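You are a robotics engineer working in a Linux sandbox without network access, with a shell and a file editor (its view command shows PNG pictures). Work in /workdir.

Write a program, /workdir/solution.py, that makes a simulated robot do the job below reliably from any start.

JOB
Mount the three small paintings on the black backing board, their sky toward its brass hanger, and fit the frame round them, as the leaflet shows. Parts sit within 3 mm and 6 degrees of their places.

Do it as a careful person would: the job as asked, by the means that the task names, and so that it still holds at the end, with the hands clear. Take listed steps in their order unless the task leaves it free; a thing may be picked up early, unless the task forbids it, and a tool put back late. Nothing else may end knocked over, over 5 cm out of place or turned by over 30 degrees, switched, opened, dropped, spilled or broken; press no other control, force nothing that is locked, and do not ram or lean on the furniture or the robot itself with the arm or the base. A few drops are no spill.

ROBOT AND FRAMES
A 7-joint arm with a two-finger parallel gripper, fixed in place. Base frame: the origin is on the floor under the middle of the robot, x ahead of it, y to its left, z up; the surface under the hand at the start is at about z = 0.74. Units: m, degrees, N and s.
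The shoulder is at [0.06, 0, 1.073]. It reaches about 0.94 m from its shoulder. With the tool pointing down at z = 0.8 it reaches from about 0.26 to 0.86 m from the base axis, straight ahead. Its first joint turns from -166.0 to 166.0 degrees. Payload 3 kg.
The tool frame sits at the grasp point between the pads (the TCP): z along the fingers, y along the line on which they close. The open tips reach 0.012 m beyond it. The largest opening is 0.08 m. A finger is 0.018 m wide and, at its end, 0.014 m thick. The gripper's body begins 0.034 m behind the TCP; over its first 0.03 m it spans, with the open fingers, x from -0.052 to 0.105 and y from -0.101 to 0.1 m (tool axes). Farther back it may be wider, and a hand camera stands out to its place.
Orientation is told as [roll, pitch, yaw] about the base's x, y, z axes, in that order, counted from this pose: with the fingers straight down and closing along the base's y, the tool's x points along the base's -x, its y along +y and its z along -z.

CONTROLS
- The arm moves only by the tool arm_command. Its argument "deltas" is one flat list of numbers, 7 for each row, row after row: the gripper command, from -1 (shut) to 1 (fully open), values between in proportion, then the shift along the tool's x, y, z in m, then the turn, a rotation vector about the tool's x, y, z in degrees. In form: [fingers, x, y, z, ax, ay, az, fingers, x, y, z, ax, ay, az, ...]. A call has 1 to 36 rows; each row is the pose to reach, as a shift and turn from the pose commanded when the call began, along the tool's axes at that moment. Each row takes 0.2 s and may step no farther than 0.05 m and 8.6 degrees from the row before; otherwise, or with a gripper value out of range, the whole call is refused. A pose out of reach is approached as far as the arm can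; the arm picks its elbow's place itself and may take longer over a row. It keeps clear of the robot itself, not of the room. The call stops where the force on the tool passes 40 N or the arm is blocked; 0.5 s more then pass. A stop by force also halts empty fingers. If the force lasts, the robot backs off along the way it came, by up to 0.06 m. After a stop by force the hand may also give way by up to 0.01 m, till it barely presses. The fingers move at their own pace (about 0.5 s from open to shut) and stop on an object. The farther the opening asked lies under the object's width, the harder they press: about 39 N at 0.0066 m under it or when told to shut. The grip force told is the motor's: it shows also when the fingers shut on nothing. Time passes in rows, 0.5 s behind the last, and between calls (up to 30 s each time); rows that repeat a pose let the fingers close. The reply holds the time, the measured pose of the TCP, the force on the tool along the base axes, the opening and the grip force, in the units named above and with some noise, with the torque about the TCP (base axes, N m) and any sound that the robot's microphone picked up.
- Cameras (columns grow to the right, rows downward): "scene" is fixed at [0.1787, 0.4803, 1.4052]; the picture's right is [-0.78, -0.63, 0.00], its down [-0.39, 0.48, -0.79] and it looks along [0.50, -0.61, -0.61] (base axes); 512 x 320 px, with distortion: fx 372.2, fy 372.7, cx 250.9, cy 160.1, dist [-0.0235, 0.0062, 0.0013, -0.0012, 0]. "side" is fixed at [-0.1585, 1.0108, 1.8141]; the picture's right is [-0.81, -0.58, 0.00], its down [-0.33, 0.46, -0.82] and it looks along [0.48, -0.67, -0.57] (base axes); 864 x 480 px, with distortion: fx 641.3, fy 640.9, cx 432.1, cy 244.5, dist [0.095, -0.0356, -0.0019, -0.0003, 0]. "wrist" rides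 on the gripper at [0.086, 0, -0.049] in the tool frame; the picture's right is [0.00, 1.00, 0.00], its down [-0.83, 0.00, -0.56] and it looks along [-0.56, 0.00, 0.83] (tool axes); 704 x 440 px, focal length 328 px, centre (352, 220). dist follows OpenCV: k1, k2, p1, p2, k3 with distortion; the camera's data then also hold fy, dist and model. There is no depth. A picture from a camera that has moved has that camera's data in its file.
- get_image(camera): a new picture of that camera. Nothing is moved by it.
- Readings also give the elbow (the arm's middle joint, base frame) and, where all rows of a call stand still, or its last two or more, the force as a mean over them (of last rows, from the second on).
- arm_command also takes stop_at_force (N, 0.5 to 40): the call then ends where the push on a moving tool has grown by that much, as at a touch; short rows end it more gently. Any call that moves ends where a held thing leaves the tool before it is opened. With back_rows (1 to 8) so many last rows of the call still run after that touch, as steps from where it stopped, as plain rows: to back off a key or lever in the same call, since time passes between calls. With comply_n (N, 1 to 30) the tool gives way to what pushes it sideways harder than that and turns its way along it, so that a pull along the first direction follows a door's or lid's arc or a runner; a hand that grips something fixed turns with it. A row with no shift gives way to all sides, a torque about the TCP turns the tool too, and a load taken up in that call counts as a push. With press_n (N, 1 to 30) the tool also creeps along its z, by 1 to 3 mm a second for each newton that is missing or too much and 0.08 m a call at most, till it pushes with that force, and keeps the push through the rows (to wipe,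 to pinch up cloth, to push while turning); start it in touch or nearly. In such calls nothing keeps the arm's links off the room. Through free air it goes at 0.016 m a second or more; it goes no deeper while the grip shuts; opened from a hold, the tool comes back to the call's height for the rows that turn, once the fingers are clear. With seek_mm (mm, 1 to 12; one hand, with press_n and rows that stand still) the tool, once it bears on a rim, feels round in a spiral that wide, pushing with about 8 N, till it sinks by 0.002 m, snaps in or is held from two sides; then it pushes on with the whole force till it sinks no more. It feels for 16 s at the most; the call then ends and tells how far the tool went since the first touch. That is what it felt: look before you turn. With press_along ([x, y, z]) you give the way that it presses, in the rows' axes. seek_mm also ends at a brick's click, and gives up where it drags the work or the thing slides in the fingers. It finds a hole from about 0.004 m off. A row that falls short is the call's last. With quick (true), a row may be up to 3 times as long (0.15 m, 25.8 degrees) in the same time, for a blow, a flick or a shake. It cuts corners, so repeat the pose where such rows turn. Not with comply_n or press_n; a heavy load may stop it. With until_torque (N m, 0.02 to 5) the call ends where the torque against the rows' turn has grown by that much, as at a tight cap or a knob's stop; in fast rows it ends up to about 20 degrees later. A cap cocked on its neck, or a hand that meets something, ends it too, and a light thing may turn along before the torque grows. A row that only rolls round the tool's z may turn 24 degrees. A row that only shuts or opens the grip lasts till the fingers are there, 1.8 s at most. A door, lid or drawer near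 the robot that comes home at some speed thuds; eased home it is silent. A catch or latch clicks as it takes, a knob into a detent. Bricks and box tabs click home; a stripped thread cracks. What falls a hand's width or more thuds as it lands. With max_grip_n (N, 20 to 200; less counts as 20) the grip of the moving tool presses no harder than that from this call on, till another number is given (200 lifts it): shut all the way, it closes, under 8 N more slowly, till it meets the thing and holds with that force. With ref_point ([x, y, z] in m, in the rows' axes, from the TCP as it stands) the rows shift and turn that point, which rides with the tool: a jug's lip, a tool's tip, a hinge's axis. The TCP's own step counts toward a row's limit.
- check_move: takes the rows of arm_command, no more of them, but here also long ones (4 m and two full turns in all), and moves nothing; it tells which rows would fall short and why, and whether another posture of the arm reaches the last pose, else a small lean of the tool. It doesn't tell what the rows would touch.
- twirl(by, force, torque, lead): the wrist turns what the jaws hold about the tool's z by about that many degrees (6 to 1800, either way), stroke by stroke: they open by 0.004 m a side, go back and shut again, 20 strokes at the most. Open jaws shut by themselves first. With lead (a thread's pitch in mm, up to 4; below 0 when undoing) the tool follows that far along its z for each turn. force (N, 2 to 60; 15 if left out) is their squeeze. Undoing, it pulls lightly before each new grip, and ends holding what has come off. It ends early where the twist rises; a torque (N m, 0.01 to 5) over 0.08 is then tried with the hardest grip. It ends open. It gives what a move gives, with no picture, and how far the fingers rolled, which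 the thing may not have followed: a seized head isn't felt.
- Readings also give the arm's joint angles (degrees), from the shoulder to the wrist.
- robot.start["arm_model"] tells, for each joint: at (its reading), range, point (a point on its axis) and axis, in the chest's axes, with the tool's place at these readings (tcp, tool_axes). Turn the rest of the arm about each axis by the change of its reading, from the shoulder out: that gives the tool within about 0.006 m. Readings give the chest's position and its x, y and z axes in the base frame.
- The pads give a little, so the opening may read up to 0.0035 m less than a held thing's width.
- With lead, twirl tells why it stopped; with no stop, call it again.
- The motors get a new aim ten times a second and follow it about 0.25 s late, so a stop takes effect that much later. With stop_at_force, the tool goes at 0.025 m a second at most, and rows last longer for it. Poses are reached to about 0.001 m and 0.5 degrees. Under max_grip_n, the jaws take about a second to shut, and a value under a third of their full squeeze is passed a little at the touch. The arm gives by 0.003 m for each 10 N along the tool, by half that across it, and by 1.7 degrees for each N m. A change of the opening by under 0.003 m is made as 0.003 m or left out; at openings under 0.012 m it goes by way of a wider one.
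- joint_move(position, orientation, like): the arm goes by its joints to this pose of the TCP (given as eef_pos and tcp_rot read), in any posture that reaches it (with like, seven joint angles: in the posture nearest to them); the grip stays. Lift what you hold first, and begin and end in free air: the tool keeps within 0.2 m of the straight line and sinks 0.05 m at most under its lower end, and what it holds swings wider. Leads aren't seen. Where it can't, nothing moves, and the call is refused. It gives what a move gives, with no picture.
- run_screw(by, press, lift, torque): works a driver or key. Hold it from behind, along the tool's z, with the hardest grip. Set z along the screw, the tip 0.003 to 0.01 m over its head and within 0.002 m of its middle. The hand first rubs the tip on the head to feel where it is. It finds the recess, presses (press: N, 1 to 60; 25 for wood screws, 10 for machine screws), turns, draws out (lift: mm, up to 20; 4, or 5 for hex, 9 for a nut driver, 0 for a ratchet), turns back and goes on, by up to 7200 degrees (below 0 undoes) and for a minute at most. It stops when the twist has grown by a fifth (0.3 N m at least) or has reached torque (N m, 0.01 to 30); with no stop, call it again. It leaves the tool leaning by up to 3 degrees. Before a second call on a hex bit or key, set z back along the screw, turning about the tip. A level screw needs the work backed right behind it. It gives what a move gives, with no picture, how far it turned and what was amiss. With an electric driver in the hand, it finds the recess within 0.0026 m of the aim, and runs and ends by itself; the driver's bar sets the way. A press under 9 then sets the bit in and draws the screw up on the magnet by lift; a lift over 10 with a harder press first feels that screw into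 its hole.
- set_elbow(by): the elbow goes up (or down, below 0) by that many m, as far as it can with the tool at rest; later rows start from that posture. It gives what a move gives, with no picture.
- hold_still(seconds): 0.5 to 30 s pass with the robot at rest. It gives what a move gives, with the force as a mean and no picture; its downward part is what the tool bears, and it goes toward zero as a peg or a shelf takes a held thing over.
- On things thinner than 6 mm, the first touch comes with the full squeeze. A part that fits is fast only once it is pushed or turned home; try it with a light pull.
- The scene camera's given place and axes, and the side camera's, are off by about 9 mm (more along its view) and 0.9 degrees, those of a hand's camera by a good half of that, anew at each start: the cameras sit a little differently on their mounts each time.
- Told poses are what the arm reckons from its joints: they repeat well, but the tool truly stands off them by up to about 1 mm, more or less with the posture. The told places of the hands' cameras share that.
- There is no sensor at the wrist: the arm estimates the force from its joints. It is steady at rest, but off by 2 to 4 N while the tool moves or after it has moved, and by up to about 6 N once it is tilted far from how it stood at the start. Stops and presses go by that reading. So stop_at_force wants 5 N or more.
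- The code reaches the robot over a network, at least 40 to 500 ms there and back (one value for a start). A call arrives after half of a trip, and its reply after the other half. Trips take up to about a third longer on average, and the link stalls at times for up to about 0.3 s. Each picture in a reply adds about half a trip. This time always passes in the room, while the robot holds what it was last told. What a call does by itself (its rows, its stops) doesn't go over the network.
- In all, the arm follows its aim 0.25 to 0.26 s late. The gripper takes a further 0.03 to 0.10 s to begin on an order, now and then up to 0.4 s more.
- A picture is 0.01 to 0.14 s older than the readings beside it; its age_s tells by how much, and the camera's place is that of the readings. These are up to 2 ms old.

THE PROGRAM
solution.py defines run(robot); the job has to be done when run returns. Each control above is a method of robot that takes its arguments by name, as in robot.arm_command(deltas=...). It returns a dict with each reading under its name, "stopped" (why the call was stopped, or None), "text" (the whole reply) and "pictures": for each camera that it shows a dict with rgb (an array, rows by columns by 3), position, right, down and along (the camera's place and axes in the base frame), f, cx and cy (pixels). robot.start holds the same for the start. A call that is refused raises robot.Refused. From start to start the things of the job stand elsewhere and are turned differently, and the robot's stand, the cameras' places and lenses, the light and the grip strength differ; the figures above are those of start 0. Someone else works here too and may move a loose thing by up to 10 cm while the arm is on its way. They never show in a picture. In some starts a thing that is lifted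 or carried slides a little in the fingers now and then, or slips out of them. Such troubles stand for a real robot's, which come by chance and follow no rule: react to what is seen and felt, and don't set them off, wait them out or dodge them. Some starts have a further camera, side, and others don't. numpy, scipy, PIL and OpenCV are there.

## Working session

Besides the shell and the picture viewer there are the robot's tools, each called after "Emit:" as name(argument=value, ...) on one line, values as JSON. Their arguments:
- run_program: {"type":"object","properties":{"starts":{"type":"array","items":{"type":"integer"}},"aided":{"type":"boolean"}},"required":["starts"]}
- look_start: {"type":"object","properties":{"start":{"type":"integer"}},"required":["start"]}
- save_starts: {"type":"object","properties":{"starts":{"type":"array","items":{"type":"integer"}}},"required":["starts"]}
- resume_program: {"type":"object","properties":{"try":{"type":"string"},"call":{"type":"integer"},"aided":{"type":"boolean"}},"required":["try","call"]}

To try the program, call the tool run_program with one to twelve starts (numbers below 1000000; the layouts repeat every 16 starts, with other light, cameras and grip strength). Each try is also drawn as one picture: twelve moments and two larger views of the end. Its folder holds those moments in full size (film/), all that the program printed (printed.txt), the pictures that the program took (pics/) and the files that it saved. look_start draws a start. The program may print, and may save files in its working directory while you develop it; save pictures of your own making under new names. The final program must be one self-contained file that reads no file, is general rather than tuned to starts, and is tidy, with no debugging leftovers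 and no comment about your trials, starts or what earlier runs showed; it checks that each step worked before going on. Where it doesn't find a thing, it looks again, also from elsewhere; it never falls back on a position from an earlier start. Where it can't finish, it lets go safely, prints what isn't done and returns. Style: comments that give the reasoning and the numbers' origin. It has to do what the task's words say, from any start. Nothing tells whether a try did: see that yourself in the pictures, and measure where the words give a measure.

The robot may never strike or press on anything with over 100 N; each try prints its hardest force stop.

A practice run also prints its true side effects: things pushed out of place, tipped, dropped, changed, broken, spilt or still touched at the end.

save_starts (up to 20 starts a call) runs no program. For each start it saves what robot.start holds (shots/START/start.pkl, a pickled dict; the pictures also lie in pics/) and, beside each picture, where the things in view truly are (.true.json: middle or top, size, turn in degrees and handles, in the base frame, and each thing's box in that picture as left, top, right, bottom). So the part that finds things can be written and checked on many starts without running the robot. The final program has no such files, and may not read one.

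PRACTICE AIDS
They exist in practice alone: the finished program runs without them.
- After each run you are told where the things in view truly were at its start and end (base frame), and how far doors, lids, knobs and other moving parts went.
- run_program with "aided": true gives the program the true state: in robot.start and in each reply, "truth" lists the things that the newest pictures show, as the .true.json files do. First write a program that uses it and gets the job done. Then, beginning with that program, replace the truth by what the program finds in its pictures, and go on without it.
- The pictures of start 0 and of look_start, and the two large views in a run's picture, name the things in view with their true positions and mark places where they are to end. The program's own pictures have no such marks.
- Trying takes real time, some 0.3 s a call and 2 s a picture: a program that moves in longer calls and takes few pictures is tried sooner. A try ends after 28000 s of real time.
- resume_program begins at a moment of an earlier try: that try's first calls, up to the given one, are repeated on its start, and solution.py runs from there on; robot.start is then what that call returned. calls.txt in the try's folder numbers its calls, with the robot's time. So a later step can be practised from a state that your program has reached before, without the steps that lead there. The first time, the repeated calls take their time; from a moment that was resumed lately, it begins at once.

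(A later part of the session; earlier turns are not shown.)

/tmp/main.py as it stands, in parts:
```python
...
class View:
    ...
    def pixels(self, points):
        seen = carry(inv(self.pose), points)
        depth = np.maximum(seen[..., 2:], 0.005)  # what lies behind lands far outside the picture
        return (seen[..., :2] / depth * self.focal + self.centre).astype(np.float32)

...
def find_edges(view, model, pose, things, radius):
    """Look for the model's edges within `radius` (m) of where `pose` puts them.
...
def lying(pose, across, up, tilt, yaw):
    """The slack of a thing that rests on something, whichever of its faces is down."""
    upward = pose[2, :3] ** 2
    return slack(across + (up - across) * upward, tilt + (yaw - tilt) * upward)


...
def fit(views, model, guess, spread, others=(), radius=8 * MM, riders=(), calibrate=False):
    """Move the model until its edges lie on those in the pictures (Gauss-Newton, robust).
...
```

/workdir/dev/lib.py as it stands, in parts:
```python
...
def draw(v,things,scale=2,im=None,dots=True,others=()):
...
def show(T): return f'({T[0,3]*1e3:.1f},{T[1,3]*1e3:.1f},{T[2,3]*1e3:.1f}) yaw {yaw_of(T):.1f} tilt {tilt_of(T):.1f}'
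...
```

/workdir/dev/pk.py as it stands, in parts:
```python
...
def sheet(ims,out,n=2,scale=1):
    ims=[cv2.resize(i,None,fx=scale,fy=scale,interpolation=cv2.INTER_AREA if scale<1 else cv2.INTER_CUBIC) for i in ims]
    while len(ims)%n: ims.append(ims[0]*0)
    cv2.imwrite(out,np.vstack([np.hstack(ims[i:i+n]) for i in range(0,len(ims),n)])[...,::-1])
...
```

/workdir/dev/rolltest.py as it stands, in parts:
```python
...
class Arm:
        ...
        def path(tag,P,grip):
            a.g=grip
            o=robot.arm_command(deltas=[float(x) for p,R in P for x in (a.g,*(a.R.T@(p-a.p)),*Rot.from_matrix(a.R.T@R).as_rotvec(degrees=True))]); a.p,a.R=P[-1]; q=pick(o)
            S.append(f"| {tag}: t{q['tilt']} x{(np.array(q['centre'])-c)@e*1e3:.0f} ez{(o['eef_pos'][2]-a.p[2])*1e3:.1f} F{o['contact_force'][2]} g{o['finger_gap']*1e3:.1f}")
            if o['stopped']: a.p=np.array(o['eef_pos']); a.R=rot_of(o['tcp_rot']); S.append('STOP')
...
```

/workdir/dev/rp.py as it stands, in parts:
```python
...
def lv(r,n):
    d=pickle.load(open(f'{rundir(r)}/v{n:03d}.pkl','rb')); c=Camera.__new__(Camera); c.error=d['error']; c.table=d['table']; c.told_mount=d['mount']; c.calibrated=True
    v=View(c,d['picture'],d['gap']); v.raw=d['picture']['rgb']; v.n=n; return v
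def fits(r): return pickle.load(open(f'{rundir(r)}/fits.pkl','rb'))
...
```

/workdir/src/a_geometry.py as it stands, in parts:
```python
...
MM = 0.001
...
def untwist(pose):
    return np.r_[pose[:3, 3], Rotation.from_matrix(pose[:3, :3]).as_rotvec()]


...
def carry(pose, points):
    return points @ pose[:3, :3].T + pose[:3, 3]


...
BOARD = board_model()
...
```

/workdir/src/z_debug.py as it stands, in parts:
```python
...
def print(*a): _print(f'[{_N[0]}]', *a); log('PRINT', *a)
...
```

```bash
cd /workdir && cat src/d_job.py
```

```text
# --------------------------------------------------------------------------- the job

WORK_AREA = (0.25, 0.98, -0.75, 0.75)  # all that the arm can reach of the table
CLEAR = TABLE + 0.05  # nothing on the table but the leaflet stands higher than 37 mm
TROUBLES = 14  # so many setbacks are put up with before the job is given up

# A way to take a part: the tool's pose in the part's frame, and the opening to come down with.
Grasp = collections.namedtuple("Grasp", "cost tool gap")


def grasps(model):
    """All the ways to take a part across its width, with what speaks against each."""
    painting = model in PAINTINGS
    reach = model.length / 2 - (15 if painting else 30) * MM  # the pads stay off corners and mitres
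    # A seated moulding stands only 10 mm above the paintings, and the inner finger has to stay
    # in that step. The deeper grasp is for moving a moulding to a better place.
    depths = (12 * MM,) if painting else (8.5 * MM, 16 * MM)
    alongs = np.linspace(-reach, reach, 11 if painting else 5 if model is SHORT else 9)
    for along, flip, lean, depth, play in itertools.product(
            alongs, (0, 180), (0, -8, 8, -16, 16, -25, 25, -35, -45), depths, (6 * MM, 3 * MM)):
        tip = FINGERTIP * np.cos(np.radians(lean)) + 9 * MM * np.sin(np.radians(abs(lean)))
        tool = flat(along, 0, model.height - depth + tip, flip) @ turn("y", lean) @ DOWN
        cost = abs(lean) / 15 + abs(along) / model.length * 3 + (play < 5 * MM) * 0.5
        if abs(lean) > 16 and depth < 10 * MM:
            continue  # only a corner of each pad would hold
        yield Grasp(cost, tool, model.width + 2 * play)


def seen_free(views, points, masks):
    """For each point, whether some picture shows free ground behind it."""
    return np.max([sample(mask * view.open, view.pixels(points))
                   for view, mask in zip(views, masks)], axis=0) > 0.5


class Job:
    def __init__(self, robot):
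        self.arm = Arm(robot)
        self.board = None  # the board's pose
        self.leaflet = None  # the leaflet's pose
        self.seated = {}  # step number: the part's measured pose on the board
        self.loose = []  # (model, pose) of the parts that lie about
        self.wide = []  # the latest wide views
        self.hold = None  # the pose of the held part in the tool's frame
        self.failed = []  # tool poses at which a grasp has failed

    # ---- what is where

    def riders(self):
        return [(STEPS[step][0], place) for step, place in self.seated.items()]

    def assembly(self):
        return [(BOARD, self.board)] + [(model, self.board @ at) for model, at in self.riders()]

    def held(self, view):
        return [(self.arm.load, view.tool @ self.hold)] if self.arm.load else []

    def clear_of_leaflet(self, tool):
        points = BODY
        if self.arm.load:
            points = np.r_[points, carry(self.hold, self.arm.load.corners)]
        return self.leaflet is None or not LEAFLET.holds(
            carry(inv(self.leaflet @ LEAFLET_AXES) @ tool, points), 12 * MM).any()

    def go(self, goal):
        """Move through free air. If the leaflet is in the way, turn nearer to the robot."""
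        start = self.arm.tool
        for back in (0, 0.06, 0.12, 0.18, 0.24):
            stops = [shift(-back) @ start, shift(-back) @ goal, goal] if back else [goal]
            if all(self.clear_of_leaflet(pose) for a, b in zip([start] + stops, stops)
                   for pose in between(a, b, np.linspace(0.05, 1, 20))):
                for stop in stops:
                    self.arm.move(stop)
                return
        raise Trouble("the leaflet is in the way")

    def look_at(self, target, distance, down, turn_by=0):
        """A picture of the target; a flatter one if the arm can't get above it."""
        for lower in range(0, 41, 4):
            tool = aim(target, distance, azimuth(target) + turn_by, down - lower)
            if reachable(tool) and self.clear_of_leaflet(tool):
                self.go(tool)
                break
        return self.arm.look()

    def find_board(self, views, hidden=()):
        """Search the whole table for the board, with whatever sits on it by now."""
        pattern = [mark for mark in BOARD.pattern if not any(
            model.solids[0].holds(carry(inv(at), np.array([*mark[:2], 17]) * MM), 6 * MM)
            for model, at in self.riders())]
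        for model, at in self.riders():
            pattern += [(*np.round(carry(at, np.array(mark[:3]) * MM) / MM)[:2], mark[2] + 9,
                         *mark[3:]) for mark in model.pattern if mark[4] > 0]
        (score, guess), = search(views, pattern, WORK_AREA, TABLE, hidden)
        found = fit(views, BOARD, guess, lying(guess, 20, 0.02, 0.01, 10), hidden, 12 * MM,
                    self.riders())
        if score > 0.7 and found.share > 0.6:
            self.board = found.pose
            return True
        return False

    def seek_board(self):
        for x, y in ((0.64, 0), (0.62, -0.3), (0.62, 0.3), (0.48, 0)):
            self.go(aim((x, y, TABLE), 0.55, 0, 72))
            picture = self.arm.picture()
            if self.arm.camera.table is None:
                self.arm.camera.balance(picture)
            view = View(self.arm.camera, picture, self.arm.gap)
            if self.find_board([view], self.held(view)):
                return view
        raise Trouble("the backing board was not found")

    def track_board(self, views, hidden=()):
        """Refit the board near its last pose; tells whether it was still there."""
        guess = flat(*self.board[:2, 3], TABLE, yaw_of(self.board))
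        found = fit(views, BOARD, guess, lying(guess, 2, 0.05, 0.01, 1), hidden, 5 * MM,
                    self.riders())
        if found.share > 0.6:
            self.board = found.pose
        return found.share > 0.6

    def find_leaflet(self, views):
        x, y = self.board[:2, 3]
        (score, pose), = search(views, LEAFLET_PATTERN, (x, x + 0.35, y - 0.25, y + 0.25), TABLE,
                                turn_step=2)
        if score > 0.5:
            self.leaflet = pose

    def calibrate(self):
        """Find how the camera really sits: seen from all round, the board must stay put."""
        self.find_leaflet([self.seek_board()])
        views = [self.look_at(self.board[:3, 3], 0.24, down, by)
                 for by, down in ((-90, 56), (180, 66), (90, 56), (0, 75))]
        found = fit(views, BOARD, self.board, lying(self.board, 20, 0.02, 0.01, 5),
                    radius=20 * MM, calibrate=True)
        if found.share < 0.85:
            self.arm.camera.error = np.eye(4)
            raise Trouble("the board moved while the camera was calibrated")
        self.board = found.pose
        self.arm.camera.calibrated = True

    def survey(self, wanted):
        """Find the loose parts; if the wanted one doesn't show, look closer, patch by patch."""
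        x, y = self.board[:2, 3]
        self.wide = [self.look_at((x + 0.01, y + side, TABLE), 0.5, 72) for side in (-0.27, 0.27)]
        self.find_leaflet(self.wide)
        self.loose = []
        for model in (*PAINTINGS, LONG, SHORT):
            self.loose += [(model, found.pose) for found in
                           find_parts(self.wide, model, WORK_AREA, self.assembly() + self.loose)]
        patches = [(x, y)] + [(px, y + dy) for dy in (-0.2, -0.45, 0.2, 0.45) for px in (0.45, 0.72)]
        for px, py in patches:
            if any(model is wanted for model, _ in self.loose):
                return
            views = [self.look_at((px, py + side, TABLE), 0.3, down)
                     for side, down in ((-0.05, 60), (0.05, 76))]
            area = (px - 0.2, px + 0.2, py - 0.2, py + 0.2)
            for floor in TRAY_TOP + np.array([0, 14, 28]) * MM:  # it may lie on other parts
                fits = find_parts(views, wanted, area, self.assembly() + self.loose, floor, 3 * MM)
                self.loose += [(wanted, found.pose) for found in fits]
        if not any(model is wanted for model, _ in self.loose):
            raise Trouble(f"no loose {wanted.name} was found")

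    def inspect(self, step):
        """Measure which parts sit in their places, up to and including this step."""
        for _ in range(2):
            # Two views, apart both along and across the board, give every edge its height.
            views = [self.look_at(carry(self.board, np.array([along, 0, 0.015])), 0.25, down)
                     for along, down in ((-0.06, 56), (0.06, 78))]
            nominal = {i: (model, self.board @ self.seated.get(i, seat))
                       for i, (model, seat) in enumerate(STEPS) if i <= step or i in self.seated}
            if self.track_board(views, [nominal[i] for i in nominal if i not in self.seated]):
                break
            self.seek_board()
        else:
            raise Trouble("the board could not be measured")
        for i in nominal:
            model, seat = STEPS[i]
            others = [(BOARD, self.board)] + [nominal[j] for j in nominal if j != i]
            found = fit(views, model, self.board @ seat, slack(3, 3), others, 3 * MM)
            place = inv(self.board) @ found.pose
            # The job allows 3 mm and 6 degrees; the measure itself may be off by half a mm.
            middle = shift(z=model.height / 2)
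            distance, angle = apart(place @ middle, seat @ middle)
            if (found.share > 0.6 and distance < 2.4 * MM and angle < 4
                    and likeness(views, model, found.pose) > 0.7):
                self.seated[i] = place
            else:
                self.seated.pop(i, None)

    # ---- taking a part

    def can_mount(self, step, hold):
        """Whether the hand, holding the part so, has the reach and room to seat it."""
        model, seat = STEPS[step]
        tool = self.board @ seat @ inv(hold)
        if not reachable(tool) or tilt_of(tool @ DOWN) > 20:
            return False
        # One end has to be in the picture, which stops 80 mm from the TCP, to fix it lengthwise.
        if carry(hold, model.corners)[:, 0].max() > 0.088:
            return False
        hand = np.r_[finger_points(model.width + 8 * MM), BODY]
        points = carry(shift(z=2 * MM) @ seat @ inv(hold), hand)  # it may be let go 2 mm early
        return points[:, 2].min() > PLATE_TOP + 2 * MM and not (
            any(peg.holds(points, 0).any() for peg in PEGS)
            or any(other.solids[0].holds(carry(inv(at), points), 0).any()
                   for other, at in self.riders()))

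    def choose_grasp(self, step, pose, views):
        """The best grasp of the part at `pose`; one that can also mount it, if there is one."""
        model = STEPS[step][0]
        masks = [np.maximum(1 - np.maximum(view.cue("wood"), view.cue("paint")),
                            view.outline(carry(pose, model.corners), 1)) for view in views]
        choices = []
        for grasp in grasps(model):
            tool = pose @ grasp.tool
            if not (reachable(tool) and reachable(shift(z=0.05) @ tool)
                    and self.clear_of_leaflet(tool)):
                continue
            points = carry(tool, np.r_[finger_points(grasp.gap), finger_points(grasp.gap + 3 * MM),
                                       BODY])
            if points[:, 2].min() < TRAY_TOP + 1.5 * MM - 6 * MM * (pose[2, 3] < TABLE + 3 * MM):
                continue
            low = points[points[:, 2] < CLEAR - 12 * MM]
            blocked = (~seen_free(views, low, masks)).sum() if len(low) else 0
            cost = grasp.cost + min(0.5 * blocked, 10) + 0.02 * blocked
            cost += abs(wrist_turn(tool) - 45) / 300
            cost += 3 * sum(np.all(np.less(apart(tool, other), (8 * MM, 12))) for other in self.failed)
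            if not self.can_mount(step, inv(grasp.tool)):
                cost += 6 - 100 * (model.height - grasp.tool[2, 3])  # then the deeper the better
            choices.append(grasp._replace(cost=cost))
        for grasp in sorted(choices, key=lambda choice: choice.cost)[:12]:
            if self.arm.can_go(shift(z=0.05) @ pose @ grasp.tool, pose @ grasp.tool):
                return grasp
        raise Trouble(f"the {model.name} is out of reach")

    def examine(self, model, pose):
        """Two close views from either side of a loose part; it may have been moved meanwhile."""
        for _ in range(3):
            middle = carry(pose, model.height / 2 * UP)
            distance = 0.3 if model is LONG else 0.22
            across = np.cross(UP, middle - SHOULDER)
            across *= 0.05 / np.linalg.norm(across)
            views = [self.look_at(middle + side * across, distance, down)
                     for side, down in ((-1, 54), (1, 76))]
            x, y = middle[:2]
            fits = find_parts(views, model, (x - 0.13, x + 0.13, y - 0.13, y + 0.13),
                              self.assembly() + [part for part in self.loose if part[0] is not model],
                              max(carry(pose, model.corners)[:, 2].min(), TRAY_TOP), 3 * MM)
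            if not fits:
                break
            moved, pose = min(((apart(found.pose, pose)[0], found.pose) for found in fits),
                              key=lambda pair: pair[0])
            if moved < 0.04:
                return pose, views
        raise Trouble(f"the {model.name} is not where it was")

    def take(self, step, pose, views):
        """Grip the part and lift it clear."""
        model, arm = STEPS[step][0], self.arm
        grasp = self.choose_grasp(step, pose, views)
        self.go(shift(z=0.05) @ pose @ grasp.tool)
        view = arm.look()
        others = self.assembly() + self.loose
        if fit([view], model, pose, slack(0.5, 0.5), others, 2 * MM).share < 0.6:
            raise Trouble(f"the {model.name} has been moved")
        pose = fit(views + [view], model, pose, slack(3, 3), others, 2 * MM).pose
        tool = pose @ grasp.tool
        arm.open_to(grasp.gap)
        arm.move(pose @ shift(z=0.022) @ grasp.tool)
        self.failed.append(tool)
        if arm.feel(tool, step=3 * MM) and apart(arm.tool, tool)[0] > 2.5 * MM:
            raise Trouble(f"the fingers met something beside the {model.name}")
        arm.open_to(0)
        if abs(arm.gap - model.width + 0.7 * MM) > 2 * MM:  # the pads give by 0.7 mm
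            raise Trouble(f"the grip on the {model.name} reads {arm.gap / MM:.0f} mm")
        self.failed.pop()
        arm.load, self.hold = model, inv(grasp.tool)
        self.lift()
        self.measure_hold(arm.look())

    def lift(self):
        """Straight up, until the part and the hand are above all that lies about."""
        points = np.r_[carry(self.hold, self.arm.load.corners), BODY]
        self.arm.rise(max(CLEAR - carry(self.arm.tool, points)[:, 2].min(), 2 * MM))

    def measure_hold(self, view):
        """See how the part sits in the fingers; it can only slide and swing between the pads."""
        model, spread = self.arm.load, slack((6, 1, 4), (1, 6, 1))
        best = fit([view], model, view.tool @ self.hold, spread, radius=3 * MM)
        if best.share < 0.75:
            guesses = [view.tool @ shift(x, 0, z) @ turn("y", swing) @ self.hold for x, z, swing in
                       itertools.product((0, -8 * MM, 8 * MM), (0, 4 * MM), (0, -8, 8, -18, 18))]
            best = max([best] + [fit([view], model, guess, spread, radius=5 * MM)
                                 for guess in guesses], key=lambda found: found.share)
        if best.share < 0.55:
            raise Trouble(f"the {model.name} can't be made out in the fingers")
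        self.hold = inv(view.tool) @ best.pose

    # ---- putting it down

    def set_aside(self, step):
        """Lay the held part on free, level ground from where it can be taken for mounting."""
        model, arm = self.arm.load, self.arm
        x, y = model.length / 2 + 0.02, model.width / 2 + 0.03  # with room for the fingers
        footprint = grid(np.linspace(-x, x, 15), np.linspace(-y, y, 7), (0,))
        grounds = [(TABLE, [view.cue("table") for view in self.wide]),
                   (TRAY_TOP, [view.cue("tray") for view in self.wide])]
        here = arm.tool @ self.hold
        choices = []
        for x, y, yaw, (floor, masks) in itertools.product(
                np.arange(0.4, 0.71, 0.03), np.arange(-0.51, 0.52, 0.03), range(0, 360, 30), grounds):
            place = flat(x, y, floor, yaw)
            tool = place @ inv(self.hold)
            if np.hypot(x, y) < 0.72 and reachable(tool) and self.clear_of_leaflet(tool):
                hand = carry(tool, BODY)
                points = np.r_[carry(place, footprint), hand[hand[:, 2] < CLEAR - 12 * MM]]
                distance, angle = way_length(arm.tool, tool)
                awkward = abs((yaw - azimuth((x, y)) + 45) % 180 - 90) / 400
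                choices.append((distance + angle / 600 + awkward
                                + 0.05 * (~seen_free(self.wide, points, masks)).sum(), place))
        for _, place in sorted(choices, key=lambda choice: choice[0])[:12]:
            above = shift(z=max(CLEAR, here[2, 3]) - place[2, 3]) @ place @ inv(self.hold)
            if arm.can_go(above, place @ inv(self.hold)):
                self.go(above)
                self.measure_hold(arm.look())
                arm.move(shift(z=0.015) @ place @ inv(self.hold))
                self.let_go()
                return place
        raise Trouble(f"there is no room to lay the {model.name} down")

    def let_go(self):
        """Lower the held part until it rests on whatever is below, and open."""
        arm = self.arm
        low = carry(arm.tool @ self.hold, arm.load.corners)[:, 2].min()
        arm.feel(shift(z=TABLE - 2 * MM - low) @ arm.tool, 6, 2 * MM)
        arm.open_to(arm.gap + 8 * MM)
        arm.rise(0.05)

    def line_up(self, step, offset):
        """Bring the part to an offset from its seat, measuring it and the board in one picture."""
        arm, seat = self.arm, STEPS[step][1]
        for _ in range(4):
            self.go(self.board @ seat @ offset @ inv(self.hold))
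            view = arm.look()
            self.measure_hold(view)
            if not self.track_board([view], self.held(view)):
                self.lift()
                if not self.find_board([view], self.held(view)):
                    self.seek_board()
            if not self.can_mount(step, self.hold):
                return False
            error = apart(view.tool @ self.hold, self.board @ seat @ offset)
            if error[0] < 1.5 * MM and error[1] < 1:
                return True
        return True

    def mount(self, step):
        """Seat the held part and let go; False if it has to be taken anew for that."""
        model, seat = STEPS[step]
        arm = self.arm
        # A short moulding comes down 4 mm outside its place, clear of the long ones' mitres.
        outside = -4 * MM if model is SHORT else 0
        for _ in range(3):
            if not (self.can_mount(step, self.hold)
                    and self.line_up(step, shift(0, outside, CLEAR - TABLE - PLATE_TOP))
                    and self.line_up(step, shift(0, outside, PEG_HEIGHT + 4 * MM))):
                self.lift()
                return False
            goal = self.board @ seat @ inv(self.hold)
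            for _ in range(2):
                arm.move(shift(z=PEG_HEIGHT + 2 * MM) @ goal)
            arm.feel(shift(z=-1.5 * MM) @ goal)
            if arm.tool[2, 3] - goal[2, 3] < 2.5 * MM:  # on a peg or block it stops 7 mm higher
                arm.open_to(arm.gap + 8 * MM)
                arm.rise(0.05)
                return True
            self.lift()
        return False

    # ---- the whole

    def do_step(self, step):
        model, seat = STEPS[step]
        if not any(kind is model for kind, _ in self.loose):
            self.survey(model)
        # Of two like mouldings, take the one that lies upright and nearer to this seat.
        index = min((i for i, (kind, _) in enumerate(self.loose) if kind is model), key=lambda i: (
            tilt_of(self.loose[i][1]) > 45, apart(self.loose[i][1], self.board @ seat)[0]))
        pose = self.loose.pop(index)[1]
        for _ in range(4):
            self.arm.open_to(0.08)
            pose, views = self.examine(model, pose)
            if tilt_of(pose) > 45:
                pose = self.stand_up(model, pose, views)
                continue
            self.take(step, pose, views)
            if self.mount(step):
                break
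            pose = self.set_aside(step)
        self.arm.open_to(0.08)
        self.inspect(step)
        if step not in self.seated:
            raise Trouble(f"the {model.name} does not sit in its place")

    def stand_up(self, model, pose, views):
        raise Trouble(f"the {model.name} lies on its side")

    def free_hand(self):
        """After a setback: lay down what is held, open without sweeping anything away, rise."""
        arm = self.arm
        if arm.load:
            self.let_go()
        elif arm.tool[2, 3] < CLEAR + 0.02:
            arm.open_to(arm.gap + 4 * MM)
            arm.rise(0.05)
        arm.open_to(0.08)

    def open_steps(self):
        return [step for step in range(len(STEPS)) if step not in self.seated]

    def work(self):
        for troubles in range(TROUBLES):
            try:
                self.free_hand()
                if not self.arm.camera.calibrated:
                    self.calibrate()
                elif self.open_steps():
                    self.loose = []
                    self.inspect(self.open_steps()[0])
                while self.open_steps():
                    self.do_step(self.open_steps()[0])
                return
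            except Trouble as trouble:
                print(f"Setback: {trouble}.")


def run(robot):
    job = Job(robot)
    job.work()
    try:
        job.free_hand()
        job.go(aim((0.55, 0, TABLE), 0.4, 0, 56))
    except Trouble as trouble:
        print(f"Could not draw the hand back: {trouble}.")
    for step in job.open_steps():
        print(f"Not done: the {STEPS[step][0].name} is not in its place.")
    if not job.open_steps():
        print("Done: the paintings and the frame sit in their places.")
```

```bash
cd /workdir && ls runs runs/014_start32 | head -150; cat dev/lib.py dev/rp.py dev/t_cal.py dev/pk.py
```

```text
runs:
002_start0
003_start0
004_start0
006_start17
006_start19
006_start21
006_start22
006_start23
006_start24
006_start25
006_start26
006_start29
006_start31
007_start31
008_start31
009_start31
010_start31
011_start31
012_start31
013_start31
014_start32

runs/014_start32:
calls.txt
film
film.png
fits.pkl
log.txt
pics
printed.txt
solution.py
v003.pkl
v005.pkl
v008.pkl
v010.pkl
v012.pkl
v014.pkl
v016.pkl
v019.pkl
v021.pkl
v024.pkl
v030.pkl
v032.pkl
v034.pkl
v042.pkl
v044.pkl
v047.pkl
v049.pkl
v052.pkl
v054.pkl
v056.pkl
v058.pkl
v061.pkl
v063.pkl
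v066.pkl
v068.pkl
v070.pkl
v072.pkl
v075.pkl
v077.pkl
v080.pkl
v083.pkl
v085.pkl
v087.pkl
v089.pkl
v091.pkl
v093.pkl
v095.pkl
v097.pkl
v099.pkl
v101.pkl
v103.pkl
v105.pkl
v107.pkl
v109.pkl
v111.pkl
v113.pkl
v115.pkl
v117.pkl
v119.pkl
v121.pkl
v123.pkl
v125.pkl
v128.pkl
v130.pkl
v132.pkl
v134.pkl
v137.pkl
v139.pkl
v142.pkl
v148.pkl
v150.pkl
v152.pkl
v154.pkl
v162.pkl
v164.pkl
v167.pkl
v169.pkl
v171.pkl
v173.pkl
v175.pkl
v177.pkl
v179.pkl
v182.pkl
v184.pkl
v187.pkl
v189.pkl
v191.pkl
v193.pkl
v196.pkl
v198.pkl
v201.pkl
v204.pkl
v206.pkl
v208.pkl
v210.pkl
v213.pkl
v215.pkl
v218.pkl
v223.pkl
v225.pkl
v227.pkl
v229.pkl
v232.pkl
v234.pkl
v237.pkl
v242.pkl
v244.pkl
v246.pkl
v248.pkl
v251.pkl
v253.pkl
v256.pkl
v262.pkl
v265.pkl
v267.pkl
v269.pkl
v275.pkl
v277.pkl
v285.pkl
v287.pkl
v289.pkl
v291.pkl
v293.pkl
v296.pkl
v298.pkl
v301.pkl
v303.pkl
v305.pkl
import sys,glob,pickle,json,time,types,numpy as np,cv2
sys.path.insert(0,'/workdir/dev')
from pk import pic,sheet,STARTS
src=''.join(open(f).read() for f in sorted(glob.glob('/workdir/src/[a-y]_*.py')))
open('/tmp/main.py','w').write(src)
sys.path.insert(0,'/tmp')
import importlib, main as S
from main import *
def newcam(s):
    p=pic(f'/workdir/runs/006_start{s}/first.pkl')
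    tool=np.eye(4); al=np.array([-0.5605,0,0.8281]); M=shift(0.086,0,-0.049); M[:3,:3]=np.c_[[0,1,0],np.cross(al,[0,1,0]),al]
    c=Camera(p,pose_of_picture(p)@inv(M)); c.balance(p); return c
def view(c,f,gap=0.08):
    p=pic(f); v=View(c,p,gap); v.raw=p['rgb']; return v
def draw(v,things,scale=2,im=None,dots=True,others=()):
    im=cv2.resize(v.raw,None,fx=scale,fy=scale,interpolation=cv2.INTER_CUBIC) if im is None else im
    for m,T in things:
        P,px,n,met=find_edges(v,m,T,list(things)+list(others),0.6*MM)
        if not len(P): continue
        uv=v.pixels(carry(T,P)); miss=((uv-px)*n).sum(1)
        for a,k,e in zip(uv,met,miss):
            cv2.circle(im,tuple(int(x) for x in ((a+.5)*scale-.5)*16),20,(0,255,0) if k and abs(e)<1 else (255,0,255),-1,cv2.LINE_AA,4)
    return im
def show(T): return f'({T[0,3]*1e3:.1f},{T[1,3]*1e3:.1f},{T[2,3]*1e3:.1f}) yaw {yaw_of(T):.1f} tilt {tilt_of(T):.1f}'
CAL=pickle.load(open('/workdir/dev/cal.pkl','rb'))
def calcam(s):
    c=newcam(s); c.error=CAL[s]; return c
def truth(s,prefix=('part','cal','survey')):
    d=json.load(open(f'/workdir/runs/006_start{s}/data.json')); out={}
    for t in d['truth']:
        if t['view'].startswith(prefix): out[t['name'],tuple(t['centre'])]=t
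    return list(out.values())
MODEL={'light':LIGHTHOUSE,'sunse':SUNSET,'saili':BOAT,'long ':LONG,'short':SHORT}
def true_parts(s):
    return [(MODEL[t['name'][:5]],flat(*t['centre'],t['yaw'])@shift(z=-MODEL[t['name'][:5]].height/2),t['tilt']) for t in truth(s) if t['name'][:5] in MODEL]
"""replay helpers: rp.py RUN fitno... -> /tmp/a.png"""
from lib import *
BY={m.name:m for m in (BOARD,*PAINTINGS,LONG,SHORT)}
def rundir(r): return glob.glob(f'/workdir/runs/{r}*')[0]
def lv(r,n):
    d=pickle.load(open(f'{rundir(r)}/v{n:03d}.pkl','rb')); c=Camera.__new__(Camera); c.error=d['error']; c.table=d['table']; c.told_mount=d['mount']; c.calibrated=True
    v=View(c,d['picture'],d['gap']); v.raw=d['picture']['rgb']; v.n=n; return v
def fits(r): return pickle.load(open(f'{rundir(r)}/fits.pkl','rb'))
def th(l): return [(BY[n],p) for n,p in l]
def refit(r,k):
    F=fits(r)[k]; V=[lv(r,n) for n in F['views']]
    return V,F,fit(V,BY[F['model']],F['guess'],F['spread'],th(F['others']),F['radius'],th(F['riders']))
def ovl(r,k,scale=1):
    V,F,f=refit(r,k); print(k,F['model'],F['views'],round(F['share'],2),'now',round(f.share,2),show(f.pose))
    return [draw(v,[(BY[F['model']],f.pose)]+[(m,f.pose@p) for m,p in th(F['riders'])],scale,others=th(F['others'])) for v in V]
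if __name__=='__main__':
    ims=[]
    for a in sys.argv[2:]:
        ims+=[lv(sys.argv[1],int(a[1:])).raw] if a[0]=='v' else ovl(sys.argv[1],int(a))
    sheet(ims,'/tmp/a.png',3 if len(ims)>4 else 2,.9 if len(ims)>4 else 1.2)
from lib import *
ims=[];E={}
def rms(V,T):
    o=[];b=[]
    for v in V:
        P,px,n,met=find_edges(v,BOARD,T,[],0.6*MM,True); e=((v.pixels(carry(T,P))-px)*n).sum(1); o.append(np.median(abs(e[met])))
        blk=(abs(P[:,1])<.02)&(abs(P[:,0])<.11); b.append(e[met&blk].mean())
    return np.round(o,2),np.round(b,2)
for s in STARTS:
    d=json.load(open(f'runs/006_start{s}/data.json')); B=[t for t in d['truth'] if t['name']=='backing board'][0]
    c=newcam(s); v=view(c,f'runs/006_start{s}/first.pkl'); t0=time.time()
    (sc,T),=search([v],BOARD.pattern,(.35,.9,-.5,.5),TABLE)
    V=[view(c,f'runs/006_start{s}/cal{y}.pkl') for y in (-90,0,90,170)]
    T1=fit([v],BOARD,T,slack(20,.02,.01,10),radius=10*MM).pose
    for sz,st in((.02,.01),(3,.3)):
        T2,q=fit(V,BOARD,T1,slack(20,sz,st,5),radius=20*MM,calibrate=True)
        T2,q=fit(V+[v],BOARD,T2,slack(20,sz,st,5),radius=3*MM,calibrate=True)
        e=untwist(c.error); E.setdefault(s,c.error)
        print(s,round(sc,2),show(T2@shift(0,.011,0)),round(q,2),np.round(e[:3]*1e3,1),np.round(np.degrees(e[3:]),2),*rms(V+[v],T2))
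pickle.dump(E,open('dev/cal.pkl','wb'))
import pickle,json,glob,numpy as np,cv2
def pic(f): return pickle.load(open(f,'rb'))['pictures']['wrist']
def sheet(ims,out,n=2,scale=1):
    ims=[cv2.resize(i,None,fx=scale,fy=scale,interpolation=cv2.INTER_AREA if scale<1 else cv2.INTER_CUBIC) for i in ims]
    while len(ims)%n: ims.append(ims[0]*0)
    cv2.imwrite(out,np.vstack([np.hstack(ims[i:i+n]) for i in range(0,len(ims),n)])[...,::-1])
STARTS=[17,19,21,22,23,24,25,26,29,31]
```

```bash
cd /workdir && grep -v '  arm ' runs/014_start32/log.txt | cut -c1-200 | head -40
```

```text
[1 t1] > calibrate
[1 t1] > seek_board
[3 t3]     fit#0 backin [3] 0.95 (594.4,-130.3,740.0) y-89.2 t0.0 d [ 0.3  4.4 -0. ] [-0.   0.   0.8]
[12 t31]     fit#1 backin [5, 8, 10, 12] 0.95 (599.3,-130.9,740.0) y-88.6 t0.0 d [ 0.7  4.9 -0. ] [ 0.  -0.   0.6]
[12 t31] < calibrate cam [-3.2  3.  -6.5] [-0.4  0.7 -0.6] board (599.3,-130.9,740.0) y-88.6 t0.0 leaflet (798.4,-128.3,740.0) y-90.0 t0.0
[12 t31] > do_step 0
[12 t31] > survey lighthouse painting
[16 t39]     fit#3 lighth [14, 16] 0.91 (547.1,-488.6,748.8) y-48.8 t1.8 d [-1.   0.2  2. ] [-0.3  0.9 -0.1]
[16 t39]     fit#5 sunset [14, 16] 0.83 (723.1,198.5,747.7) y-93.0 t3.4 d [-0.1 -0.3  0.5] [-0.3  1.7  0.6]
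[16 t39]     fit#7 sunset [14, 16] 0.26 (688.7,-470.7,745.0) y1.6 t2.4 d [-0.5 -0.5 -0.8] [-0.3  1.5 -0. ]
[16 t39]     fit#9 sunset [14, 16] 0.30 (554.3,98.4,746.0) y-178.7 t0.1 d [ 0. -0. -0.] [-0.1 -0.   0. ]
[16 t39]     fit#11 sunset [14, 16] 0.32 (530.7,176.6,743.6) y123.1 t0.7 d [-0.9 -0.6 -2.6] [-0.5  0.8 -0.3]
[16 t39]     fit#13 sailin [14, 16] 0.93 (608.8,171.9,752.2) y143.5 t1.4 d [0.5 1.4 3.6] [ 1.1 -0.1  0.1]
[16 t39]     fit#22 long m [14, 16] 0.77 (635.8,89.0,747.5) y1.4 t5.6 d [-0.1  1.9  0.6] [ 4.1  0.4 -0.1]
[16 t39]     fit#31 long m [14, 16] 0.78 (647.2,-343.5,745.8) y1.5 t0.4 d [ 0. -0. -0.] [-0.1 -0.   0. ]
[16 t39]     fit#40 short  [14, 16] 0.98 (515.3,166.3,750.1) y123.1 t1.9 d [0.2 1.  2.7] [ 1.2 -1.   0.3]
[16 t39]     fit#49 short  [14, 16] 0.83 (695.1,-454.3,743.7) y1.8 t2.9 d [ 1.5 -1.2 -2.4] [-1.1 -0.9  0.1]
[16 t39]     fit#58 short  [14, 16] 0.40 (873.4,-278.7,773.9) y108.9 t177.8 d [ 0.1 -0.9 -0.7] [ 1.7 -0.6  1.2]
[16 t39] < survey lighth(547.1,-488.6,748.8) y-48.8 t1.8; sunset(723.1,198.5,747.7) y-93.0 t3.4; sailin(608.8,171.9,752.2) y143.5 t1.4; long m(647.2,-343.5,745.8) y1.5 t0.4; long m(635.8,89.0,747.5) y
[17 t43] > examine lighthouse painting
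[21 t51]     fit#60 lighth [19, 21] 0.77 (543.5,-489.7,745.2) y-48.4 t0.7 d [ 0. -0. -0.] [-0. -0. -0.]
[21 t51] > take 0
[21 t51] > choose_grasp 0
[22 t51] < choose_grasp cost 0.5 [ 8.   0.  15.5] [0. 0. 0.] gap 0.062
[24 t54]     fit#61 lighth [24] 0.98 (543.1,-490.4,745.8) y-48.3 t0.3 d [ 0.3 -0.7  0.6] [0.2 0.4 0.1]
[24 t54]     fit#62 lighth [19, 21, 24] 0.68 (543.1,-490.2,745.9) y-48.2 t0.2 d [ 0.1 -0.6  0.7] [0.1 0.6 0.2]
[30 t62] > measure_hold
[30 t62]     fit#63 lighth [30] 0.92 (542.5,-489.7,789.5) y-47.6 t0.2 d [-0.7 -1.  -0. ] [-0.1 -0.3  0.5]
[30 t62] < measure_hold [ 8.8  0.9 15.5] [ 0.1  0.3 -0.5]
[30 t62] > mount 0
[32 t68] > measure_hold
[32 t68]     fit#64 lighth [32] 0.96 (598.5,-54.5,789.6) y-88.7 t0.5 d [ 0.  -0.1  0. ] [-0.1 -0.1 -0. ]
[32 t68] < measure_hold [ 8.8  0.9 15.4] [ 0.2  0.4 -0.5]
[32 t68]     fit#65 backin [32] 0.75 (599.9,-130.9,740.0) y-88.6 t0.0 d [-0.   0.6  0. ] [ 0. -0.  0.]
[34 t69] > measure_hold
[34 t69]     fit#66 lighth [34] 1.00 (598.8,-55.2,761.9) y-88.8 t0.2 d [-0.  0.  0.] [-0.   0.1 -0. ]
[34 t69] < measure_hold [ 8.8  0.9 15.4] [ 0.2  0.4 -0.5]
[34 t69]     fit#67 backin [34] 0.84 (600.3,-131.2,740.0) y-88.6 t0.0 d [ 0.4  0.4 -0. ] [ 0. -0.  0.]
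[40 t78] > inspect 0
[44 t85]     fit#68 backin [42, 44] 0.64 (598.0,-131.3,740.0) y-88.7 t0.0 d [ 0.  -2.3  0. ] [ 0.   0.  -0.1]
```

```bash
cd /workdir && cat > /tmp/t1.py <<'E'
import sys; sys.path.insert(0,'/workdir/dev')
from rp import *
F=fits('014')
def cal(ns,reps=2):
    V=[lv('014',n) for n in ns]; c=V[0].camera; c.error=np.eye(4)
    for v in V: v.camera=c
    T=F[0]['pose']
    for r in range(reps):
        f=fit(V,BOARD,T,lying(T,20,.02,.01,5),radius=(20 if r==0 else 4)*MM,calibrate=True); T=f.pose
        e=untwist(c.error); print(ns,r,round(f.share,2),show(T),np.round(e[:3]*1e3,1),np.round(np.degrees(e[3:]),2))
    for v in V:
        P,px,n,met=find_edges(v,BOARD,T,[],0.7*MM); e=((v.pixels(carry(T,P))-px)*n).sum(1); print('   ',v.n,met.sum(),len(met),np.round(np.median(abs(e[met])),2),np.round(e[met].mean(),2),end=';')
    print()
    return V,T
cal([5,8,10,12]); cal([3,5,8,10,12]); cal([3,5,8,10,12,14,16]);V,T=cal([3,5,8,10,12,14,16,42,44][:7],3)
sheet([draw(v,[(BOARD,T)],1) for v in V],'/tmp/a.png',3,.9)
E
python /tmp/t1.py; cat runs/014_start32/printed.txt | head -40
```

```text
[5, 8, 10, 12] 0 0.95 (599.3,-130.9,740.0) yaw -88.6 tilt 0.0 [-3.2  3.  -6.5] [-0.45  0.69 -0.61]
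[5, 8, 10, 12] 1 0.95 (599.3,-130.9,740.0) yaw -88.4 tilt 0.0 [-3.6  3.  -6.5] [-0.45  0.77 -0.8 ]
    5 161 163 0.18 -0.06;    8 165 174 0.19 0.13;    10 159 164 0.19 -0.1;    12 169 172 0.19 -0.08;
[3, 5, 8, 10, 12] 0 0.96 (599.3,-131.0,740.0) yaw -90.0 tilt 0.0 [-1.1  3.4 -6.5] [-0.35  0.18  0.63]
[3, 5, 8, 10, 12] 1 0.96 (599.3,-131.0,740.0) yaw -90.0 tilt 0.0 [-1.1  3.4 -6.5] [-0.35  0.18  0.64]
    3 172 174 0.11 -0.09;    5 161 163 0.22 -0.05;    8 165 174 0.26 0.14;    10 160 164 0.19 -0.06;    12 169 172 0.2 -0.07;
[3, 5, 8, 10, 12, 14, 16] 0 0.97 (599.3,-131.0,740.0) yaw -90.1 tilt 0.0 [-1.2  3.1 -6.4] [-0.41  0.18  0.75]
[3, 5, 8, 10, 12, 14, 16] 1 0.97 (599.3,-131.0,740.0) yaw -90.1 tilt 0.0 [-1.2  3.1 -6.4] [-0.41  0.18  0.75]
    3 172 174 0.12 -0.09;    5 161 163 0.25 -0.03;    8 165 174 0.26 0.16;    10 160 164 0.19 -0.04;    12 169 172 0.19 -0.05;    14 168 170 0.14 -0.07;    16 172 174 0.16 -0.1;
[3, 5, 8, 10, 12, 14, 16] 0 0.97 (599.3,-131.0,740.0) yaw -90.1 tilt 0.0 [-1.2  3.1 -6.4] [-0.41  0.18  0.75]
[3, 5, 8, 10, 12, 14, 16] 1 0.97 (599.3,-131.0,740.0) yaw -90.1 tilt 0.0 [-1.2  3.1 -6.4] [-0.41  0.18  0.75]
[3, 5, 8, 10, 12, 14, 16] 2 0.97 (599.3,-131.0,740.0) yaw -90.1 tilt 0.0 [-1.2  3.1 -6.4] [-0.41  0.18  0.75]
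    3 172 174 0.12 -0.09;    5 161 163 0.24 -0.03;    8 165 174 0.24 0.16;    10 160 164 0.18 -0.04;    12 169 172 0.19 -0.05;    14 168 170 0.14 -0.07;    16 172 174 0.16 -0.1;
[49] Setback: the sunset painting is not where it was.
[63] Setback: the sunset painting is not where it was.
[80] Setback: the sunset painting has been moved.
[125] Setback: no loose lighthouse painting was found.
[164] Setback: the sunset painting does not sit in its place.
[184] Setback: the sailing boat painting is out of reach.
[201] Setback: the sailing boat painting has been moved.
[218] Setback: the sailing boat painting has been moved.
[237] Setback: the sailing boat painting has been moved.
[298] Setback: the long moulding lies on its side.
[312] Setback: the long moulding lies on its side.
[326] Setback: the long moulding lies on its side.
[340] Setback: the long moulding is not where it was.
[354] Setback: the long moulding lies on its side.
[356] Not done: the long moulding is not in its place.
[356] Not done: the long moulding is not in its place.
[356] Not done: the short moulding is not in its place.
[356] Not done: the short moulding is not in its place.
[356] time 606 cpu 54
```

```bash
cd /workdir
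cat dev/rolltest.py; cat runs/013_start31/printed.txt | cut -c1-220 | head -60
```

```text
import numpy as np, cv2, pickle, json
from scipy.spatial.transform import Rotation as Rot
R0=np.diag([-1.,1,-1])
def rot_of(rpy): return Rot.from_euler('xyz',rpy,degrees=True).as_matrix()@R0
def rpy_of(R): return Rot.from_matrix(R@R0.T).as_euler('xyz',degrees=True)
class Arm:
    def __init__(s,robot):
        s.r=robot; s.last=robot.start; s.p=np.array(robot.start['eef_pos']); s.R=rot_of(robot.start['tcp_rot']); s.g=1.0; s.n=0
    def go(s,p,R=None,g=None,step=0.04,astep=7,hold=0,**kw):
        p=np.array(p,float); R=s.R if R is None else R
        if g is not None: s.g=g
        while True:
            d=s.R.T@(p-s.p); rv=Rot.from_matrix(s.R.T@R).as_rotvec(degrees=True)
            n=max(1,int(np.ceil(max(np.linalg.norm(d)/step,np.linalg.norm(rv)/astep))))
            m=min(n,36-hold)
            rows=[[s.g,*(d*(i+1)/n),*(rv*(i+1)/n)] for i in range(m)]
            rows+= [rows[-1]]*hold
            o=s.r.arm_command(deltas=[float(x) for r in rows for x in r],**kw); s.last=o
            s.p=s.p+s.R@(d*m/n); s.R=s.R@Rot.from_rotvec(rv*m/n,degrees=True).as_matrix()
            e=np.array(o['eef_pos'])-s.p
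            print('go',np.round(s.p,4),'err',np.round(e*1000,1),'rot',o['tcp_rot'],'F',o['contact_force'],'gap',o['finger_gap'],o['grasp_force'],o['stopped'],list(o['pictures']), o['time_s'])
            if o['stopped'] or np.linalg.norm(e)>0.005:
                s.p=np.array(o['eef_pos']); s.R=rot_of(o['tcp_rot']); print(o['text']); return o
            if m==n: return o
    def cam(s,target,dist,yaw,down):
        # camera looks at target from dist; down = angle of view below horizontal
        R=rot_of([0,down-55.9,yaw])
        al=R@np.array([-0.5605,0,0.8281])
        c=np.array(target)-al*dist
        return s.go(c-R@np.array([0.086,0,-0.049]),R)
    def snap(s,name,cam='wrist'):
        o=s.r.get_image(camera=cam)
        pickle.dump(o,open(name+'.pkl','wb'))
        cv2.imwrite(name+'.png',o['pictures'][cam]['rgb'][:,:,::-1])
        return o
def run(robot):
    import io,contextlib
    a=Arm(robot); up=np.array([0,0,1.]); L=[]
    def pick(o): return min([t for t in o['truth'] if t['name'].startswith('short')],key=lambda t:np.hypot(t['centre'][0]-.42,t['centre'][1]+.3))
    def truth(n): return pick(a.snap(n))
    def roll(name,t,p1,p2,s0,sg):
        c=t['centre']; h=round(t['foot_top_z'][1]-0.74,3); w=0.046-h
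        yw=np.radians(t['yaw']); e=np.array([np.sin(yw),-np.cos(yw),0]); e*=np.sign(e[1])*sg
        ax=np.cross(up,e); y=np.degrees(np.arctan2(e[1]*sg,e[0]*sg))-90
        piv=np.array([c[0]-.0003,c[1]-.0005,0.74])+e*w/2
        Q=lambda th: Rot.from_rotvec(ax*th,degrees=True).as_matrix()
        dep=s0+w*np.tan(np.radians(p1)); g=w*np.cos(np.radians(p1))+dep*np.sin(np.radians(p1))
        def hand(th,rho,gap,dep=dep,lift=0):
            return piv+Q(th)@(-e*w+up*(h-dep))+Q(rho)@(e*gap/2+up*0.0115)+up*lift, Q(rho)@rot_of([0,0,y])
        S=[f'{name} h={h} p1={p1} p2={p2} s={s0}:']
        def path(tag,P,grip):
            a.g=grip
            o=robot.arm_command(deltas=[float(x) for p,R in P for x in (a.g,*(a.R.T@(p-a.p)),*Rot.from_matrix(a.R.T@R).as_rotvec(degrees=True))]); a.p,a.R=P[-1]; q=pick(o)
            S.append(f"| {tag}: t{q['tilt']} x{(np.array(q['centre'])-c)@e*1e3:.0f} ez{(o['eef_pos'][2]-a.p[2])*1e3:.1f} F{o['contact_force'][2]} g{o['finger_gap']*1e3:.1f}")
            if o['stopped']: a.p=np.array(o['eef_pos']); a.R=rot_of(o['tcp_rot']); S.append('STOP')
        a.go(*hand(0,-p1,g,lift=0.06),g=0.036/.04-1); a.snap(name); a.go(*hand(0,-p1,g),step=0.01)
        path('shut',[hand(0,-p1,g)]*3,-1)
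        T=p1+p2
        path('roll',[hand(th,th-p1,g,lift=0.006) for th in np.linspace(0,T,14)],-1)
        path('down',[hand(T,p2,g,lift=l) for l in np.linspace(0.005,0.0005,5)],-1); a.snap(name+'_tilt','scene'); a.snap(name+'_w')
        G=g+0.003
        path('open',[hand(T,p2,G,lift=0.0005)]*3,G/.04-1)
        path('unroll',[hand(T,r,G,lift=0.0005) for r in np.linspace(p2,0,12)],a.g)
        path('push',[hand(th,0,G,dep=d) for th,d in zip(np.linspace(T,68,14),np.linspace(dep,1e-3,14))],a.g)
        a.go(a.p+0.07*up); t=truth(name+'_end'); L.append(' '.join(S)+f"=> {t['tilt']} {t['yaw']} {t['centre']}"); return t
    with contextlib.redirect_stdout(io.StringIO()):
        c=[0.592,-0.496]; y=-3
        for k in range(4):
            a.go([c[0],c[1],0.83],rot_of([0,0,y]),g=0.1); t=truth('look'); c=t['centre']; y=(t['yaw']+90)%180-90
            a.go([c[0],c[1],0.83],rot_of([0,0,y])); a.go([c[0],c[1],0.760],step=0.015); o=a.go(a.p,g=-1,hold=2); a.go([c[0],c[1],0.81])
            if o['finger_gap']<0.015: continue
            o=a.go([0.40,-0.2,0.81],rot_of([0,0,0])); L.append(o['stopped'])
            if o['stopped'] or o['finger_gap']<0.015: continue
            a.go([0.40,-0.2,0.7603],step=0.01); a.go(a.p,g=0,hold=2); a.go([0.40,-0.2,0.85]); t=truth('set'); break
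        for i,(p1,p2,s0) in enumerate([(0,31,.007),(10,31,.005),(18,30,.004),(0,34,.006)]):
            if t['foot_top_z'][1]>0.763: t=roll('back%d'%i,t,15,30,.005,-1)
            t=roll('r%d'%i,t,p1,p2,s0,1)
    for l in L: print(l)
None
r0 h=0.02 p1=0 p2=31 s=0.007: | shut: t90 x-1 ez0.2 F-0.4 g25.0 | roll: t59 x6 ez-0.3 F-1.0 g25.0 | down: t59 x6 ez0.3 F0.0 g25.0 | open: t90 x4 ez0.5 F1.2 g29.0 | unroll: t90 x4 ez0.3 F-0.3 g29.0 | push: t90 x4 ez-0.3 F
r1 h=0.02 p1=10 p2=31 s=0.005: | shut: t95 x-2 ez1.4 F3.5 g25.2 | roll: t54 x8 ez0.7 F-2.0 g25.2 | down: t54 x8 ez-0.1 F0.5 g25.2 | open: t90 x10 ez-0.1 F0.3 g30.0 | unroll: t90 x10 ez0.2 F0.1 g30.0 | push: t90 x10 ez0.1
r2 h=0.02 p1=18 p2=30 s=0.004: | shut: t97 x-2 ez2.1 F4.6 g25.8 | roll: t55 x10 ez0.2 F-1.2 g25.2 | down: t55 x10 ez0.1 F-1.1 g25.2 | open: t90 x13 ez-0.0 F-0.2 g32.1 | unroll: t90 x13 ez0.9 F-2.0 g32.1 | push: t90 x13 e
r3 h=0.02 p1=0 p2=34 s=0.006: | shut: t90 x-2 ez0.1 F-0.3 g24.8 | roll: t56 x6 ez0.1 F-1.6 g24.8 | down: t56 x6 ez0.3 F-0.1 g24.8 | open: t90 x-0 ez-0.1 F-1.0 g28.8 | unroll: t90 x-0 ez0.1 F-1.1 g28.8 | push: t90 x-0 ez0
```

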